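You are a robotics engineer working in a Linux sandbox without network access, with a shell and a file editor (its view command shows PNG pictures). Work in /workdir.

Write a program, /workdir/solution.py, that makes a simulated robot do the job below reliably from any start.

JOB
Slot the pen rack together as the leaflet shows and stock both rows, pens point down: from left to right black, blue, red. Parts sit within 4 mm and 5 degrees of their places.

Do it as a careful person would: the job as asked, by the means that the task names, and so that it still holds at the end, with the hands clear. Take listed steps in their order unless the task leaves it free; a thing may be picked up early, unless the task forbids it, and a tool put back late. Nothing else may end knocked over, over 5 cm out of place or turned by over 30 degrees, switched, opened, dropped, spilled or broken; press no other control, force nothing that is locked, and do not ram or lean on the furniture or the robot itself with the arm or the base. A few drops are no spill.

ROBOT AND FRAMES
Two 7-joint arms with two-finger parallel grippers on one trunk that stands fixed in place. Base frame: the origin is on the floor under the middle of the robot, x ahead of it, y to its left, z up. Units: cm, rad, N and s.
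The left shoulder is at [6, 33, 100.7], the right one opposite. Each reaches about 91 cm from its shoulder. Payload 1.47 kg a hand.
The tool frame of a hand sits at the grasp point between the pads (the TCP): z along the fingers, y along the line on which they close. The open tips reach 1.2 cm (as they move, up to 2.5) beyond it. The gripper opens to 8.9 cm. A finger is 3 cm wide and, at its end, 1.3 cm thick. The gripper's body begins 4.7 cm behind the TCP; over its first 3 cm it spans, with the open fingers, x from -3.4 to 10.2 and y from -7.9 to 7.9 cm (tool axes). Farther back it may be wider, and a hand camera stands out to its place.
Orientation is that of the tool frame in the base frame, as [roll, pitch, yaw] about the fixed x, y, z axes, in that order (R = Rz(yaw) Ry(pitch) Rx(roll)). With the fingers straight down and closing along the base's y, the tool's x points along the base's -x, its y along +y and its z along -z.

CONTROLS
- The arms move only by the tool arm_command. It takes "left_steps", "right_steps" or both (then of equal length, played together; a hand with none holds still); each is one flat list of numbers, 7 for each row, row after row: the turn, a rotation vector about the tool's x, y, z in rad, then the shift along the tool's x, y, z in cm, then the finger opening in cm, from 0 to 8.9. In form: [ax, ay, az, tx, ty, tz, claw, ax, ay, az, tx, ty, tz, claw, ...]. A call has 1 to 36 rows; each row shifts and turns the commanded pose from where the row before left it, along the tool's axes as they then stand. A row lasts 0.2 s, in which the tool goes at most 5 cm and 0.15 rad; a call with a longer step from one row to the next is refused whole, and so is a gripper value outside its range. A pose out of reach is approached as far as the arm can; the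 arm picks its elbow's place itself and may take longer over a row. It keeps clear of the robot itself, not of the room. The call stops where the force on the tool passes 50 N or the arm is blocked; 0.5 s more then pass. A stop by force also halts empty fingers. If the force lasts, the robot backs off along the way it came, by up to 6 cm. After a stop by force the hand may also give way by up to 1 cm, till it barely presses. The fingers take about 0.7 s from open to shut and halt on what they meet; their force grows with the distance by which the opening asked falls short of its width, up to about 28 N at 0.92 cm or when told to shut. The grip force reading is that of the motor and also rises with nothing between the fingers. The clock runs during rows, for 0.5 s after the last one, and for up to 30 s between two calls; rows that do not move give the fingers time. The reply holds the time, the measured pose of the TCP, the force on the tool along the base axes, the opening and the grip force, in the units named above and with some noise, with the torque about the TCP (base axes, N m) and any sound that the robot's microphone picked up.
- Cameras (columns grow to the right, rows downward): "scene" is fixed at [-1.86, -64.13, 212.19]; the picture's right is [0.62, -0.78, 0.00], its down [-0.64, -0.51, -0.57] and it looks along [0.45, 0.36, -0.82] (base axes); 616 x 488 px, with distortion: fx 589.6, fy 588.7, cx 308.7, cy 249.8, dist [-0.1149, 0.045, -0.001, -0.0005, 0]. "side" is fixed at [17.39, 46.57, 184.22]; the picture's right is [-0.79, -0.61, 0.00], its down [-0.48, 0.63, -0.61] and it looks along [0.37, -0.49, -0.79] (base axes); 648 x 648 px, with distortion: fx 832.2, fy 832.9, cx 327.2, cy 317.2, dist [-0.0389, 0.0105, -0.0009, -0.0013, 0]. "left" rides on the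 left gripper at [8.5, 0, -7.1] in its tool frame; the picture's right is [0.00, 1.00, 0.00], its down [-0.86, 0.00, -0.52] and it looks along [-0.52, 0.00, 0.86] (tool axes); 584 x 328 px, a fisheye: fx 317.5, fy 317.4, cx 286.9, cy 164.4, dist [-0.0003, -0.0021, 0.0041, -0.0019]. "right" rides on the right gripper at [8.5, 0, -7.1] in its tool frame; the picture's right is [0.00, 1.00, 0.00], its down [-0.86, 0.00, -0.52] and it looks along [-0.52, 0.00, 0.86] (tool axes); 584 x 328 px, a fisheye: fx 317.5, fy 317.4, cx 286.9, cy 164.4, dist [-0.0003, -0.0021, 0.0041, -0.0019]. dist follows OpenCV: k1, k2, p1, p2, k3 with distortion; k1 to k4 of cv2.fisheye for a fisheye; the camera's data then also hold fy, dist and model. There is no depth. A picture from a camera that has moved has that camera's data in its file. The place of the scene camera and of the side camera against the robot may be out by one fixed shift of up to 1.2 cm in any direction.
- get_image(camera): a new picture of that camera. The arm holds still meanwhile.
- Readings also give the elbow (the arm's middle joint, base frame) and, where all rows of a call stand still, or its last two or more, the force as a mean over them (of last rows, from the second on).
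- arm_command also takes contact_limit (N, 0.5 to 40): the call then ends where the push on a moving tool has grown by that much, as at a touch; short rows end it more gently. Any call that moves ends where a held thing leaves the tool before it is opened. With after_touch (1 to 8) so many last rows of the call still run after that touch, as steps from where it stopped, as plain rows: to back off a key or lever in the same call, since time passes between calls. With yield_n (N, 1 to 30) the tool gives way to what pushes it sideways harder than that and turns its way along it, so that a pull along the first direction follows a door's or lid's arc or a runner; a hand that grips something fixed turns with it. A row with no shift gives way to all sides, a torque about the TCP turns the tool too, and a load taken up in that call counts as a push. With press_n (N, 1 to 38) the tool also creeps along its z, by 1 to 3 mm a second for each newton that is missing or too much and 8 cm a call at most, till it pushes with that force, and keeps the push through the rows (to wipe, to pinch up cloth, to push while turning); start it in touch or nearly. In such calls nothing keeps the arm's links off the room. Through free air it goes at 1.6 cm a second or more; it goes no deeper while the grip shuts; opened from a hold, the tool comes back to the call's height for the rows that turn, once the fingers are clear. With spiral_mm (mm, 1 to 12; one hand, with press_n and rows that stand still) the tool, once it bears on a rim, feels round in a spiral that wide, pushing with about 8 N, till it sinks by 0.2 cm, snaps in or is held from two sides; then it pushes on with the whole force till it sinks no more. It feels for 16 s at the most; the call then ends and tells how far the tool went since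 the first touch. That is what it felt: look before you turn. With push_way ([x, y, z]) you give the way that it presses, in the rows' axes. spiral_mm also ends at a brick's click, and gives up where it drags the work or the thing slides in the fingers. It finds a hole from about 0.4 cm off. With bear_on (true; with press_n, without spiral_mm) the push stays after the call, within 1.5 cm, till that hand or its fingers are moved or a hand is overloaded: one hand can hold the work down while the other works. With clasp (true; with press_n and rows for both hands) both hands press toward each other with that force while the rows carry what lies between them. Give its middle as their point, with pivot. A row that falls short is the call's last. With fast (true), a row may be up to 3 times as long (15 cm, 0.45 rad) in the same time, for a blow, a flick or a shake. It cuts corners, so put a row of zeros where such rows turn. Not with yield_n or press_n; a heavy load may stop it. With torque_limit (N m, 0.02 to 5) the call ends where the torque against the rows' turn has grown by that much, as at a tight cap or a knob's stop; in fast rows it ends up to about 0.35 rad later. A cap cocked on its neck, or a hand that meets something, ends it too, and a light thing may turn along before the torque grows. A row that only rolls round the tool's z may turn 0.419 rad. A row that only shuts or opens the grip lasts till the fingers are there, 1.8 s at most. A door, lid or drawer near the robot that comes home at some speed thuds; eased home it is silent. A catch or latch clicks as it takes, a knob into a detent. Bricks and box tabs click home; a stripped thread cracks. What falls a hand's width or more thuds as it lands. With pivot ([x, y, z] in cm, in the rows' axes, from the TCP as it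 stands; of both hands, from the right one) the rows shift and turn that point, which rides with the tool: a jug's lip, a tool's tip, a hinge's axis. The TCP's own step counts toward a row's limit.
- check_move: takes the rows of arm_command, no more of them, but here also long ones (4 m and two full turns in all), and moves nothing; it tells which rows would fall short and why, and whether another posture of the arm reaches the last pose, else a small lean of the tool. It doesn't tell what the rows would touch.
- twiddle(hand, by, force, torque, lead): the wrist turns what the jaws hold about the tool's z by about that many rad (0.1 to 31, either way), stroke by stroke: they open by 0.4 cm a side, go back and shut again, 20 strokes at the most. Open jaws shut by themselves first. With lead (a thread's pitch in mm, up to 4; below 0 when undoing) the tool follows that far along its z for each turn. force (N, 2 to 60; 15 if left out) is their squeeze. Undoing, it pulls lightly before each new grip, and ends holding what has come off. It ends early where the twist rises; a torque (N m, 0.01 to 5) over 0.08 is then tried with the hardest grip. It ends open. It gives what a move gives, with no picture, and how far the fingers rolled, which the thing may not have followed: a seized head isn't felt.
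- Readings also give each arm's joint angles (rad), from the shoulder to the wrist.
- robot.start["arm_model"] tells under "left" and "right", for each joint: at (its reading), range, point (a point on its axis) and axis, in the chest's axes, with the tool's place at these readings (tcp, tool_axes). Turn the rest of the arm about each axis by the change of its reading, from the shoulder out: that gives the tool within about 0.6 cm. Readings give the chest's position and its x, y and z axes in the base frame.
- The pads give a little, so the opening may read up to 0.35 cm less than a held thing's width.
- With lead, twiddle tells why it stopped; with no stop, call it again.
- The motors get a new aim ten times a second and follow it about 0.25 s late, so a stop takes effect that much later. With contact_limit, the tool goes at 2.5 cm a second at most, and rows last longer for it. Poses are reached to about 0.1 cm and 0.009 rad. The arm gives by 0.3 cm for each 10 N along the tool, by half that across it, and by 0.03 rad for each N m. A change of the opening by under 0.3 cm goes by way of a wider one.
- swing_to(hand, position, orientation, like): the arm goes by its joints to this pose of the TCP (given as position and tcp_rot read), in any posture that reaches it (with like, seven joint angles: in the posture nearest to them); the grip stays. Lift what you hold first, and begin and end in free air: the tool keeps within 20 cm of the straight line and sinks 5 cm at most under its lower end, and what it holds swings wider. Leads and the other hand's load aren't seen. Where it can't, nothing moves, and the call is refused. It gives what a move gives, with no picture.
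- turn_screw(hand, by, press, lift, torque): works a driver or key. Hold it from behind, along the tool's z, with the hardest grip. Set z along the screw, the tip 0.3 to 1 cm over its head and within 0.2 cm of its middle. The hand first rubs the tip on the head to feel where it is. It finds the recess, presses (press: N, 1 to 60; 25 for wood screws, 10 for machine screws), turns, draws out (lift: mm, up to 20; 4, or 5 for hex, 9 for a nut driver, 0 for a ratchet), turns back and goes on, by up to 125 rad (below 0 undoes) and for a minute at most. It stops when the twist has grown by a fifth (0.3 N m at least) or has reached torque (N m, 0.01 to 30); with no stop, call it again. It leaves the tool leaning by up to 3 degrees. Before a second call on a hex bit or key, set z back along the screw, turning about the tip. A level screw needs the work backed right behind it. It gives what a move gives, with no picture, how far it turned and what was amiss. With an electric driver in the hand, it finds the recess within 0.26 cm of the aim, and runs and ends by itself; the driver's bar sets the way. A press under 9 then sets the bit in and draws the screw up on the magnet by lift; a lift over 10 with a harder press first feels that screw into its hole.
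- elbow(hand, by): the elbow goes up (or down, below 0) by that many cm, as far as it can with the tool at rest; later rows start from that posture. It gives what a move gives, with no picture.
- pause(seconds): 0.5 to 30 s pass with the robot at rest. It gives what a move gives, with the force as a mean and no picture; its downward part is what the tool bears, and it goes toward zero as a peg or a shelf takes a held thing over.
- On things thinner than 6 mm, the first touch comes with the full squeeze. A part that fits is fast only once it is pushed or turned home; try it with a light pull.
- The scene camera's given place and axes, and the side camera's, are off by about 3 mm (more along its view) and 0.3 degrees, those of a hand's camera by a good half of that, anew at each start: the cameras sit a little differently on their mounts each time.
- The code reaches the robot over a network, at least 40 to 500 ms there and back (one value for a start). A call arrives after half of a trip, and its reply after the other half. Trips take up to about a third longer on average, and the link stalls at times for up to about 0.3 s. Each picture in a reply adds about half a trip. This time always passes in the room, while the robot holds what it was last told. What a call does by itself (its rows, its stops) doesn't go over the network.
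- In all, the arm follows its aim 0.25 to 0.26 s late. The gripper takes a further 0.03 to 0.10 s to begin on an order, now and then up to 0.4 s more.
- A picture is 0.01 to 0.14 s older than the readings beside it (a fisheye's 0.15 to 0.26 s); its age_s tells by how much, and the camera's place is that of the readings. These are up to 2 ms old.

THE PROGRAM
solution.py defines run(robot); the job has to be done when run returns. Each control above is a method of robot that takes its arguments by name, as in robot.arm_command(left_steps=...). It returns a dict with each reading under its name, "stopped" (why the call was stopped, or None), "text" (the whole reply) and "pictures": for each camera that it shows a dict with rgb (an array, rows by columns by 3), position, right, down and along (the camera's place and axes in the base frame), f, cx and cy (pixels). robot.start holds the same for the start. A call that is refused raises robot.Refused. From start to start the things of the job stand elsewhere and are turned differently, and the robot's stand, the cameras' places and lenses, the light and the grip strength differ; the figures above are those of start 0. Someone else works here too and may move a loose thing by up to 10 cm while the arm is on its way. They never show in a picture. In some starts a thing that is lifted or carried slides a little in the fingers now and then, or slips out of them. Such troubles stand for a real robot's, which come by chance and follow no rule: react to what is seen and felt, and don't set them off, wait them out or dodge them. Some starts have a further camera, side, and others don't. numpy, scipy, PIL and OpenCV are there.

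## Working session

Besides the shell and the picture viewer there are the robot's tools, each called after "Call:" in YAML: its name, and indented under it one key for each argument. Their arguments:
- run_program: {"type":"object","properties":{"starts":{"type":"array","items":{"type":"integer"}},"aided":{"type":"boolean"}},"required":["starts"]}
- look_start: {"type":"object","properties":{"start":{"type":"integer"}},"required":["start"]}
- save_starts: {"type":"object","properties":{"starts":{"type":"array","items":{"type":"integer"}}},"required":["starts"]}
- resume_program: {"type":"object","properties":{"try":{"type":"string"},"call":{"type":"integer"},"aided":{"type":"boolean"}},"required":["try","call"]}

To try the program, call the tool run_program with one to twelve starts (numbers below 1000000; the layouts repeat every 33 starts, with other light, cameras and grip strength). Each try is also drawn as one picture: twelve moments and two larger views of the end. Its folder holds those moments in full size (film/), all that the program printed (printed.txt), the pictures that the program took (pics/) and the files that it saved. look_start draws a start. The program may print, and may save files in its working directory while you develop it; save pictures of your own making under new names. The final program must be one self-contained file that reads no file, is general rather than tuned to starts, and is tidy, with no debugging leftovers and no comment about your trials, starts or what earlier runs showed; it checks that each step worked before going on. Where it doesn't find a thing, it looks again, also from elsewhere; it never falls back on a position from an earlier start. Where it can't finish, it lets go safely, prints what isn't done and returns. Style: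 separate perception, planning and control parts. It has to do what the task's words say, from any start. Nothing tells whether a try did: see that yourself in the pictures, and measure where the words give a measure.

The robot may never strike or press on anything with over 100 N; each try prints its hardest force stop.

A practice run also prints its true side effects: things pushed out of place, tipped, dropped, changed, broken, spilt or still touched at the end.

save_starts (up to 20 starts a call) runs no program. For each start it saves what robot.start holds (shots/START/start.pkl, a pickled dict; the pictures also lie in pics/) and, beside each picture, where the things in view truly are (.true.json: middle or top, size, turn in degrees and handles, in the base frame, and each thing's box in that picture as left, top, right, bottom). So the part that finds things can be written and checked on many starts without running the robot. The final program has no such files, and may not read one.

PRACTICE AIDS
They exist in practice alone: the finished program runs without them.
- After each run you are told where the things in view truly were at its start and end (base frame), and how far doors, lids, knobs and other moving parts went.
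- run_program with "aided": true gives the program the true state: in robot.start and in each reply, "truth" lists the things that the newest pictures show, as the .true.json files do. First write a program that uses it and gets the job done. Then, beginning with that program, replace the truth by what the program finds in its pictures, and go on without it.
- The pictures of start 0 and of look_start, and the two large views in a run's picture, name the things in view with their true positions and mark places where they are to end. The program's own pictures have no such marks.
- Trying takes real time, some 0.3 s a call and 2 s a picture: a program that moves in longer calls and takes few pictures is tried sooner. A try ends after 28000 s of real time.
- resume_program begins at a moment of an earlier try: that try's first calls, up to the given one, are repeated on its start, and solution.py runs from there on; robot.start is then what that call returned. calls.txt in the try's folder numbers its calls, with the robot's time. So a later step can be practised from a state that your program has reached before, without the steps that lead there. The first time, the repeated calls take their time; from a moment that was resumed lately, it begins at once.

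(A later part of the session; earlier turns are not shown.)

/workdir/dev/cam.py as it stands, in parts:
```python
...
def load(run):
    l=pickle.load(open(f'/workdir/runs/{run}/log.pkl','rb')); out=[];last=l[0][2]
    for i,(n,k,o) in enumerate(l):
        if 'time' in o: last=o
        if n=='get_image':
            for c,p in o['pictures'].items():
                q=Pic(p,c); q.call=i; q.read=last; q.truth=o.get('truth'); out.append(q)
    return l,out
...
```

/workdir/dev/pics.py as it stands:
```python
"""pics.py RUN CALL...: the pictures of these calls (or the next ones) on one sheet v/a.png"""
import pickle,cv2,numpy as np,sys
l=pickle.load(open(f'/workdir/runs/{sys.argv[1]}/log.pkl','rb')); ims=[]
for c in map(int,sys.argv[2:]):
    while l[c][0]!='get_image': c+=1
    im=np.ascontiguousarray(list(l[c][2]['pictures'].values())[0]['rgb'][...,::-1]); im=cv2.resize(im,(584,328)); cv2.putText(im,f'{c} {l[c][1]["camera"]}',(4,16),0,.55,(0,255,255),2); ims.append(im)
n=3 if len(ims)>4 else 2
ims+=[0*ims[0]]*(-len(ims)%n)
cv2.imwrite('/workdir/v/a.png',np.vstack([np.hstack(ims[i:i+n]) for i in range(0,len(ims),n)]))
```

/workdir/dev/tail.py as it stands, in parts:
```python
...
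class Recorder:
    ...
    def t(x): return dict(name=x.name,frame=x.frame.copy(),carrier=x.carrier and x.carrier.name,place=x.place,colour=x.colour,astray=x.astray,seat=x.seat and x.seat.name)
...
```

```bash
cd /workdir; awk -F'[][]' '$2+0>425' runs/026_start52/notes.txt | grep -v "measure \(base\|side\|hole\|pen block\|panel\|header\)\|trim\|travel\|depths\|arm_c\|swung" | cut -c1-170 | head -130
```

```text
[428 976s] measure pen [ 68.36 -22.46  74.57  -0.12   0.     8.83] d [-0.04 -0.03 -0.01 -0.11  0.14  0.  ] 65 78 0.78
[432 981s] measure pen [ 68.36 -22.46  74.57  -0.17   0.04   8.9 ] d [-0.02 -0.02 -0.01 -0.04  0.03  0.  ] 131 156 0.81
[434 988s] at [-0.01  0.01 -0.1   0.06 -0.39  0.06] False
[435 989s] gripped 1.32 [-0.5  0.7  1.3] [-0.03  0.01 -0.12 -0.02  0.01 -0.05]
[442 1003s] measure pen [56.99 -6.44 84.53 -0.25 -0.7  59.79] d [ 0.08  0.04  0.21 -0.17 -0.71  0.  ] 60 85 0.67
[445 1006s] measure pen [57.   -6.36 81.82  0.84 -0.73 59.77] d [ 0.19  0.09  0.13  0.81 -0.43 -0.  ] 46 60 0.71
[449 1016s] peck 0 0 [-0.01 -0.07 -0.59] [ 0.3  0.  -0.1]
[451 1016s] measure pen [56.93 -6.95 79.82 -0.48  0.53 59.79] d [-0.2  -0.07 -0.1  -0.71  0.28  0.  ] 47 69 0.64
[453 1021s] home 3.0 [-0.28 -0.1   4.11 -0.48  0.53  0.04] [0.1 0.7 1.2]
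[455 1021s] measure pen [57.03 -6.37 79.31  0.78 -1.26 59.78] d [ 0.53  0.16  0.2   1.26 -1.79 -0.  ] 32 57 0.52
[457 1030s] home 5.0 [ 0.26  0.02  4.31  0.79 -1.32  0.04] [ 0.5 -0.5  0.9]
[459 1030s] measure pen [57.12 -6.13 79.31  1.24 -2.49 59.76] d [ 0.24  0.07 -0.    0.46 -1.17 -0.  ] 31 50 0.56
[461 1037s] home 8.0 [ 0.38  0.02  4.28  0.69 -1.35  0.04] [0.2 0.7 1.3]
[463 1037s] measure pen [57.16 -6.16 79.34  1.   -1.85 59.88] d [ 0.12  0.04  0.06  0.31 -0.5  -0.  ] 36 50 0.65
[465 1047s] home 12.0 [ 0.39 -0.02  4.32  0.34 -0.42 -0.12] [0.6 3.1 0.9]
[467 1047s] measure pen [57.23 -6.13 79.38  0.48 -1.25 59.74] d [ 0.17  0.04  0.06  0.15 -0.84 -0.  ] 29 52 0.51
[467 1047s] TROUBLE the red pen of the front row does not go in
[484 1080s] measure pen [57.28 -6.67 84.85 -2.58  2.82 44.67] d [ 0.39 -0.09  0.77 -0.38  0.1  -0.  ] 49 87 0.53
[487 1084s] measure pen [57.11 -6.65 81.14 -0.54  0.14 44.83] d [ 0.27 -0.07 -0.47 -0.12 -0.82 -0.  ] 20 61 0.3
[491 1095s] measure pen [56.3  -7.62 80.67 -1.16  2.47 44.81] d [-0.99 -0.19 -0.98 -0.74  1.51  0.  ] 55 72 0.71
[495 1106s] peck 0 0 [-0.03  0.07 -0.58] [-0.9 -0.7  0.1]
[497 1106s] measure pen [56.94 -6.98 79.95 -0.83 -0.18 44.87] d [-0.11 -0.   -0.03 -0.86 -0.36  0.  ] 61 85 0.68
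[499 1116s] home 3.0 [ 0.14 -0.11  0.12 -0.33 -0.28 -0.1 ] [ 0.7 -0.1  0.3]
[502 1123s] SEATED red pen of the front row
[504 1123s] measure pen [56.78 -7.01 75.07 -2.34  0.08 -0.13] d [-0.35 -0.42 -0.04 -2.31  0.52  0.1 ] 98 133 0.71
[504 1123s] HOME red pen of the front row True [-0.17 -0.4   0.08] [-2.34  0.1  -0.  ]
[506 1133s] pick pen right 1.09 [ -0.34   0.    10.66 180.   -15.     0.  ] 1.1 True None
[509 1137s] measure pen [ 63.68 -23.18  74.61   0.1    0.13   9.07] d [-0.04 -0.02  0.02 -0.08  0.2  -0.  ] 75 80 0.88
[513 1143s] measure pen [ 63.63 -23.18  74.58   0.13   0.19   8.87] d [-0.01 -0.01 -0.03  0.16 -0.05  0.  ] 145 158 0.89
[515 1149s] at [ 0.02  0.   -0.09 -0.1   0.01  0.2 ] False
[516 1151s] gripped 1.04 [-0.6 -0.3 -0.1] [ 0.01  0.01 -0.06 -0.1   0.01  0.2 ]
[523 1170s] measure pen [ 56.95   0.7   84.36   0.12   0.71 -45.07] d [-0.18 -0.05  0.05  0.04  0.83 -0.  ] 63 86 0.69
[526 1178s] measure pen [ 56.89   0.58  81.7   -0.22  -0.08 -45.39] d [-0.    0.02  0.02 -0.22 -0.11  0.  ] 49 63 0.72
[530 1190s] peck 0 0 [ 0.06 -0.04 -0.59] [ 0.3 -0.1  0.8]
[532 1190s] measure pen [ 57.12   0.16  79.9    0.41  -0.2  -44.97] d [ 0.01 -0.   -0.01  0.18 -0.05 -0.  ] 42 57 0.68
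[534 1202s] home 3.0 [-0.01 -0.07  0.03  0.01 -0.11 -0.18] [-0.1 -0.9 -0.3]
[537 1208s] SEATED black pen of the front row
[539 1208s] measure pen [56.97  0.49 75.07  2.51  1.14 -0.22] d [ 0.09 -0.06  0.05  2.6   1.26  0.18] 88 148 0.58
[539 1208s] HOME black pen of the front row True [ 0.03 -0.11  0.08] [ 2.53  1.16 -0.  ]
[539 1208s] AUDIT
[558 1274s] measure pen [56.94 -6.84 75.03 -1.93 -1.6  -0.26] d [ 0.17  0.14 -0.04  0.41 -1.67 -0.03] 236 297 0.78
[558 1274s] HOME red pen of the front row True [-0.   -0.25  0.04] [-1.93 -1.58 -0.  ]
[558 1274s] measure pen [56.85 -3.28 75.04 -2.16  3.73 -0.36] d [-0.04  0.06  0.08 -1.67  3.45  0.01] 189 255 0.73
[558 1274s] HOME blue pen of the front row True [-0.11 -0.29  0.05] [-2.16  3.75 -0.  ]
[558 1274s] measure pen [56.98  0.45 75.03  3.44  2.64 -0.21] d [-0.03 -0.06 -0.05  0.9   1.51 -0.02] 189 239 0.77
[558 1274s] HOME black pen of the front row True [-0.   -0.16  0.04] [ 3.43  2.67 -0.  ]
[558 1274s] measure pen [62.46 -6.82 77.77 -1.95  2.31 -0.33] d [-0.37 -0.09 -0.78  0.3   2.18  0.04] 53 223 0.23
[558 1274s] HOME red pen of the back row False [ 0.3  -0.09  0.15] [-2.26  0.15 -0.  ]
[576 1323s] measure pen [62.69 -6.35 78.2   4.97  0.67 -0.19] d [-0.17  0.39 -0.32  7.22  0.5   0.02] 71 263 0.26
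[576 1323s] HOME red pen of the back row False [ 0.3  -0.09  0.15] [-2.26  0.15 -0.  ]
[576 1323s] measure pen [62.65 -3.32 78.42 -3.11  0.87 -0.24] d [-0.04 -0.29  0.03 -1.59  0.34 -0.  ] 60 238 0.25
[576 1323s] HOME blue pen of the back row False [ 0.12  0.   -0.01] [-1.52  0.51  0.  ]
[593 1366s] measure pen [62.82 -3.22 78.26 -2.57 -0.66 -0.32] d [ 0.15 -0.2  -0.14 -1.05 -1.17 -0.02] 64 294 0.21
[593 1366s] HOME blue pen of the back row False [ 0.12  0.   -0.01] [-1.52  0.51  0.  ]
[593 1366s] measure pen [62.48  0.48 78.42  2.82 -0.21 -0.34] d [ 0.02 -0.1   0.01  3.72  1.33 -0.04] 93 262 0.35
[593 1366s] HOME black pen of the back row True [-0.11 -0.01  0.01] [-0.89 -1.54 -0.  ]
[593 1366s] HOME header True [ 0.12 -0.55 -0.05] [ 0.1  -0.11 -0.  ]
[593 1366s] HOME back hole plate True [ 0.01 -0.59  0.01] [-0.08  0.04  0.01]
[593 1366s] HOME front hole plate True [ 0.08 -0.26  0.04] [-0.13  0.3  -0.14]
[593 1366s] HOME right side panel True [0.04 0.07 0.04] [3.97 0.22 0.22]
[593 1366s] HOME left side panel True [ 0.04  0.04 -0.02] [ 3.65  0.38 -0.03]
[593 1366s] TROUBLE the red pen of the back row does not sit in its place
[606 1392s] measure pen [56.94 -6.64 74.97 -1.17 -1.58 -0.22] d [ 0.    0.17 -0.06  0.77 -0.02 -0.01] 145 194 0.73
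[606 1392s] HOME red pen of the front row True [ 0.   -0.08 -0.03] [-1.16 -1.6  -0.  ]
[606 1392s] measure pen [56.8  -3.02 75.01 -1.13  3.81 -0.28] d [-0.04  0.23 -0.03  1.04  0.04  0.03] 133 165 0.78
[606 1392s] HOME blue pen of the front row True [-0.15 -0.06  0.01] [-1.13  3.79 -0.  ]
[606 1392s] measure pen [56.99  0.49 74.99  3.62  2.47 -0.16] d [ 0.02  0.02 -0.05  0.2  -0.22  0.01] 110 146 0.73
[606 1392s] HOME black pen of the front row True [ 0.02 -0.14 -0.01] [ 3.63  2.45 -0.  ]
[606 1392s] measure pen [62.88  0.25 77.39  4.71 -4.33 -0.42] d [ 0.39 -0.34 -1.04  5.6  -2.82 -0.1 ] 152 248 0.6
[606 1392s] HOME black pen of the back row False [ 0.31 -0.37 -1.01] [ 4.71 -4.36  0.  ]
[623 1431s] measure pen [63.08  0.14 78.47  5.43 -5.69 -0.51] d [ 0.28  0.01  1.08  0.7  -1.34  0.03] 133 275 0.48
[623 1431s] HOME black pen of the back row True [ 0.5  -0.44  0.08] [ 5.41 -5.69 -0.  ]
[623 1431s] HOME header True [ 0.03 -0.51 -0.23] [-0.24 -0.08 -0.08]
[623 1431s] HOME back hole plate True [-0.05 -0.6   0.02] [0.06 1.13 0.1 ]
[623 1431s] HOME front hole plate True [-0.03 -0.28  0.09] [-0.06  4.98 -0.1 ]
[623 1431s] HOME right side panel False [ 0.04  0.01 -0.37] [3.18 0.02 0.13]
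[623 1431s] HOME left side panel True [0.   0.03 0.02] [3.16 0.1  0.03]
[623 1431s] seek pen blue 4 (array([ 62.69,  -2.57,  78.49,   0.34,  11.58, -85.39]), np.int64(180), 236, np.float64(0.75))
[629 1451s] seek pen blue 6 (array([ 62.64,  -2.76,  78.44,  -0.45,  10.6 , -87.98]), np.int64(313), 395, np.float64(0.78))
[629 1451s] FOUND pen blue [62.64 -2.76 78.44 10.61  0.    4.45] astray False base blue pen of the back row
[629 1451s] seek pen red 4 None
[636 1482s] seek pen red 6 (array([ 62.55,  -6.1 ,  78.45, -10.81,  -8.74, 150.79]), np.int64(212), 325, np.float64(0.64))
[642 1498s] seek pen red 8 (array([ 62.53,  -6.09,  78.45,   9.29,  10.31, -38.46]), np.int64(318), 458, np.float64(0.69))
[642 1498s] FOUND pen red [ 62.53  -6.09  78.45   0.   -13.84  99.11] astray True None None
[644 1517s] pick pen left -0.3 [ -0.65   0.    10.53 180.   -30.     0.  ] 1.1 True None
[650 1528s] measure pen [ 62.5   -6.05  78.41   0.38 -13.96  99.08] d [ 0.03  0.02 -0.05  0.37 -0.12 -0.03] 127 147 0.84
[654 1536s] measure pen [ 62.5   -6.05  78.41   0.35 -13.96  99.03] d [ 0.   -0.01  0.   -0.04 -0.01 -0.05] 172 206 0.82
[656 1542s] at [ 0.06 -0.09  0.12  0.02 -0.11  0.08] False
[657 1544s] gripped 1.04 [-0.4  0.1  0.2] [ 0.09 -0.07  0.02 -0.03  0.03  0.15]
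[665 1560s] measure pen [62.64 -6.56 87.68  0.2  -0.5  14.6 ] d [ 0.04  0.06 -0.04  0.02 -0.67  0.  ] 58 64 0.84
[668 1564s] measure pen [62.65 -6.89 85.22 -0.46  0.29 14.48] d [-0.02 -0.2   0.08 -0.46  0.33 -0.  ] 57 69 0.77
[672 1573s] peck 0 0 [-0.02 -0.06 -0.  ] [-0.1 -0.3  0.5]
[674 1573s] measure pen [62.57 -7.24 83.88  0.08 -0.14 14.85] d [ 0.02  0.02 -0.01  0.19 -0.03  0.  ] 55 71 0.72
[676 1579s] peck 0 1 [-0.01  0.   -0.04] [-0.5  0.3 -0.2]
[678 1579s] measure pen [62.57 -7.21 83.86  0.2   0.08 14.85] d [-0.02  0.01 -0.    0.13  0.22 -0.  ] 54 71 0.71
[680 1585s] peck 0 2 [ 0.06  0.06 -0.03] [0.  0.1 0.9]
[682 1585s] measure pen [62.67 -7.18 83.86 -0.13 -0.4  14.65] d [-0.02 -0.04 -0.01 -0.09 -0.25 -0.  ] 57 70 0.76
[684 1591s] peck 0 3 [-0.01 -0.19 -0.07] [1.3 0.5 0.2]
[686 1591s] measure pen [62.62 -7.39 83.85 -0.13  0.37 14.67] d [-0.01  0.01  0.03  0.16  0.26 -0.  ] 59 72 0.77
[688 1597s] peck 0 4 [ 0.05 -0.03 -0.05] [-0.4  0.8 -0.2]
[690 1597s] measure pen [62.74 -7.22 83.88  0.18 -0.22 14.65] d [ 0.04  0.01  0.02  0.16 -0.19 -0.  ] 53 71 0.7
[692 1603s] peck 0 5 [-0.02  0.12 -0.17] [-0.1  1.3 -0.9]
[696 1608s] measure pen [62.6  -6.96 83.76 -0.02 -0.18 14.68] d [-0.02  0.06 -0.01 -0.04 -0.37  0.  ] 48 60 0.74
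[698 1613s] peck 0 6 [ 0.01 -0.15 -0.21] [0.3 0.2 0.6]
[700 1613s] measure pen [62.64 -7.39 83.72 -0.08 -0.18 14.68] d [-0.01 -0.03 -0.01 -0.05  0.   -0.  ] 56 60 0.86
[702 1619s] peck 0 7 [-0.01 -0.03 -0.22] [-0.2  0.9  0.9]
[704 1619s] measure pen [62.61 -7.26 83.73  0.08  0.05 14.62] d [-0.04 -0.03  0.01  0.06  0.24 -0.  ] 49 59 0.77
[706 1626s] peck 0 8 [-0.01  0.14 -0.29] [-1.   0.8  0.5]
[708 1626s] measure pen [62.59 -7.12 83.64 -0.06  0.19 14.56] d [-0.04 -0.02 -0.01 -0.04  0.14 -0.  ] 51 57 0.82
[710 1632s] peck 0 9 [-0.04 -0.22 -0.38] [0.1 0.3 1.8]
[712 1632s] measure pen [62.53 -7.41 83.66 -0.08  0.07 14.68] d [-0.03  0.02  0.08 -0.01 -0.12  0.  ] 52 57 0.84
[714 1638s] peck 0 10 [ 0.1  -0.   -0.14] [-0.8 -0.7 -0.7]
[716 1638s] measure pen [62.82 -7.2  83.75 -0.09 -0.22 14.67] d [ 0.06 -0.03 -0.04 -0.02 -0.3  -0.  ] 55 59 0.86
[718 1644s] peck 0 11 [-0.17 -0.02 -0.51] [ 0.6 -0.4  1.4]
[720 1644s] measure pen [62.44 -7.21 83.41  0.29 -0.08 14.88] d [-0.03  0.02 -0.01  0.12  0.14  0.  ] 50 55 0.83
[722 1650s] home 3.0 [-0.29 -0.49  4.87  0.3   0.05  0.25] [ 0.4 -0.6  0.4]
[726 1656s] measure pen [62.6  -7.12 83.29  0.33  0.37 14.99] d [ 0.13  0.01 -0.02  0.04  0.33 -0.  ] 64 76 0.79
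[728 1661s] home 5.0 [-0.05 -0.56  4.83  0.1  -0.13  0.2 ] [-0.8  0.6  0.3]
[730 1661s] measure pen [62.66 -7.25 83.23  0.08 -0.14 15.  ] d [-0.02 -0.03  0.01 -0.05  0.01  0.  ] 61 71 0.8
[732 1668s] home 8.0 [-0.03 -0.62  4.75 -0.2  -0.01  0.04] [-1.1 -0.1  1.5]
[734 1668s] measure pen [62.75 -7.27 83.13 -0.1  -0.12 14.85] d [ 0.04  0.01 -0.01  0.07 -0.09  0.  ] 63 71 0.83
[736 1677s] home 12.0 [-0.05 -0.53  4.09 -0.18 -0.33 -0.18] [-2.6  0.3  2. ]
[738 1677s] measure pen [62.65 -7.16 82.52  0.05 -0.19 14.59] d [0.   0.05 0.03 0.2  0.16 0.  ] 61 67 0.85
[738 1677s] TROUBLE the red pen of the back row does not go in
[759 1721s] measure pen [62.51 -6.65 87.67 -0.06 -0.15 14.94] d [-0.12 -0.04 -0.04 -0.01 -0.08 -0.  ] 57 72 0.74
[762 1729s] measure pen [62.54 -6.7  85.08  0.11  0.2  14.94] d [-0.02  0.04  0.03  0.18  0.35 -0.  ] 64 72 0.83
[766 1738s] peck 0 0 [-0.08 -0.   -0.6 ] [-0.9 -0.6  1.3]
[768 1738s] measure pen [62.58 -7.12 83.28  0.22 -0.13 14.54] d [ 0.04  0.04 -0.03  0.1  -0.04  0.  ] 63 70 0.84
[770 1743s] home 3.0 [-0.12 -0.5   4.86 -0.    0.17 -0.21] [-0.3 -0.6  0.7]
[772 1743s] measure pen [62.59 -7.14 83.26  0.05  0.13 14.54] d [ 0.02  0.02  0.    0.03 -0.03  0.  ] 64 70 0.85
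```

```bash
cd /workdir; awk -F'[][]' '$2+0>440' runs/026_start52/notes.txt | grep "measure hole plate \[6[23]" | cut -c1-150 | awk 'NR%2==1' | head -50; cat > /tmp/t.py <<'E'
import pickle,sys
l=pickle.load(open(f'/workdir/runs/026_start52/log.pkl','rb')); last=None
for c in range(430,808):
    o=l[c][2]
    if 'truth' in o and o.get('pictures'):
        tr=o['truth']; T=tr['things'] if isinstance(tr,dict) else tr
        s=[(t['centre'],t['tilt']) for t in T if t['name']=='hole plate' and t['centre'][2]>83]
        if s and s!=last: print(c,s); last=s
E
python3 /tmp/t.py;  python3 dev/pics.py 026_start52 558 576 667 668 673 674
```

```text
[442 1003s] measure hole plate [62.56 -3.08 83.65  0.16 -0.03 -0.16] d [-0.01  0.03 -0.03  0.14 -0.06  0.11] 155 164 0.92
[451 1016s] measure hole plate [62.57 -3.14 83.72  0.14 -0.53 -0.15] d [ 0.01 -0.07  0.03 -0.02 -0.56 -0.03] 133 146 0.88
[459 1030s] measure hole plate [62.57 -3.41 83.72  0.19 -0.52 -0.18] d [-0.01 -0.09 -0.01  0.03  0.13 -0.08] 126 145 0.84
[467 1047s] measure hole plate [62.57 -3.64 83.69  0.2  -0.56 -0.15] d [-0.01 -0.04 -0.03  0.01  0.12 -0.04] 125 143 0.84
[487 1084s] measure hole plate [62.59 -3.63 83.65  0.15  0.06 -0.16] d [ 0.02 -0.01 -0.02  0.06  0.02  0.03] 219 248 0.87
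[497 1106s] measure hole plate [62.58 -3.58 83.73  0.16  0.22 -0.04] d [ 0.   -0.01 -0.01 -0.08  0.21  0.1 ] 99 135 0.71
[526 1178s] measure hole plate [62.54 -3.63 83.65  0.03  0.01 -0.12] d [ 0.01 -0.02 -0.01 -0.   -0.02 -0.02] 135 164 0.8
[539 1208s] measure hole plate [62.52 -3.63 83.65  0.11  0.03 -0.11] d [-0.01  0.01  0.    0.05 -0.05  0.09] 127 154 0.8
[576 1323s] measure hole plate [62.55 -3.64 83.69  0.1   0.22 -0.15] d [-0.04 -0.    0.02  0.18  0.23  0.12] 428 483 0.88
[593 1366s] measure hole plate [62.57 -3.61 83.67 -0.08  0.04 -0.32] d [ 0.03  0.02 -0.02 -0.21 -0.25 -0.14] 477 564 0.84
[623 1431s] measure hole plate [62.51 -3.61 83.66  0.06  1.12 -0.14] d [-0.06  0.03  0.   -0.08  0.85  0.03] 445 529 0.83
[668 1564s] measure hole plate [62.6  -3.6  83.64  0.05  0.71 -0.35] d [-0.01  0.02  0.   -0.01 -0.    0.05] 265 284 0.92
[678 1579s] measure hole plate [62.63 -3.61 83.65  0.03  0.68 -0.27] d [ 0.02  0.01 -0.   -0.01 -0.1   0.03] 252 280 0.88
[686 1591s] measure hole plate [62.67 -3.6  83.66 -0.01  0.63 -0.3 ] d [-0.01  0.01  0.01 -0.05  0.16 -0.03] 254 283 0.88
[696 1608s] measure hole plate [62.66 -3.61 83.68 -0.15  0.   -0.39] d [ 0.   -0.06  0.03 -0.2  -0.58 -0.11] 213 227 0.92
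[704 1619s] measure hole plate [62.66 -3.63 83.68 -0.27  0.2  -0.41] d [-0.   -0.01  0.   -0.06  0.2   0.  ] 209 226 0.9
[712 1632s] measure hole plate [62.67 -3.58 83.68 -0.14  0.14 -0.37] d [ 0.01  0.03 -0.02 -0.02  0.26  0.01] 200 219 0.89
[720 1644s] measure hole plate [62.66 -3.63 83.67 -0.3   0.16 -0.35] d [-0.01 -0.01 -0.   -0.1   0.39  0.07] 211 227 0.91
[730 1661s] measure hole plate [62.69 -3.61 83.64  0.1  -0.18 -0.36] d [ 0.02 -0.01  0.01  0.09 -0.   -0.07] 175 190 0.9
[738 1677s] measure hole plate [62.84 -3.57 83.71  0.42  0.17 -0.88] d [ 0.01 -0.07  0.05  0.48 -0.01 -0.  ] 188 198 0.93
[762 1729s] measure hole plate [62.65 -3.56 83.65 -0.03  0.06 -0.28] d [-0.   -0.03  0.02  0.01  0.03  0.04] 178 189 0.92
[772 1743s] measure hole plate [62.68 -3.58 83.66 -0.15  0.13 -0.3 ] d [ 0.03 -0.01  0.02 -0.04  0.03 -0.03] 171 188 0.89
[780 1757s] measure hole plate [62.84 -3.59 83.73 -0.09  0.96 -0.28] d [-0.   -0.03  0.05  0.07  0.35  0.12] 181 191 0.92
432 [([62.5, -3.0, 83.6], 0)]
450 [([62.5, -3.1, 83.7], 0)]
454 [([62.5, -3.3, 83.7], 0)]
458 [([62.6, -3.4, 83.7], 0)]
462 [([62.6, -3.6, 83.7], 0)]
677 [([62.7, -3.6, 83.7], 0)]
733 [([62.8, -3.6, 83.7], 1)]
737 [([62.9, -3.6, 83.8], 1)]
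742 [([62.7, -3.5, 83.7], 0)]
767 [([62.7, -3.6, 83.7], 0)]
779 [([62.8, -3.6, 83.7], 1)]
787 [([62.5, -3.0, 83.6], 0)]
```

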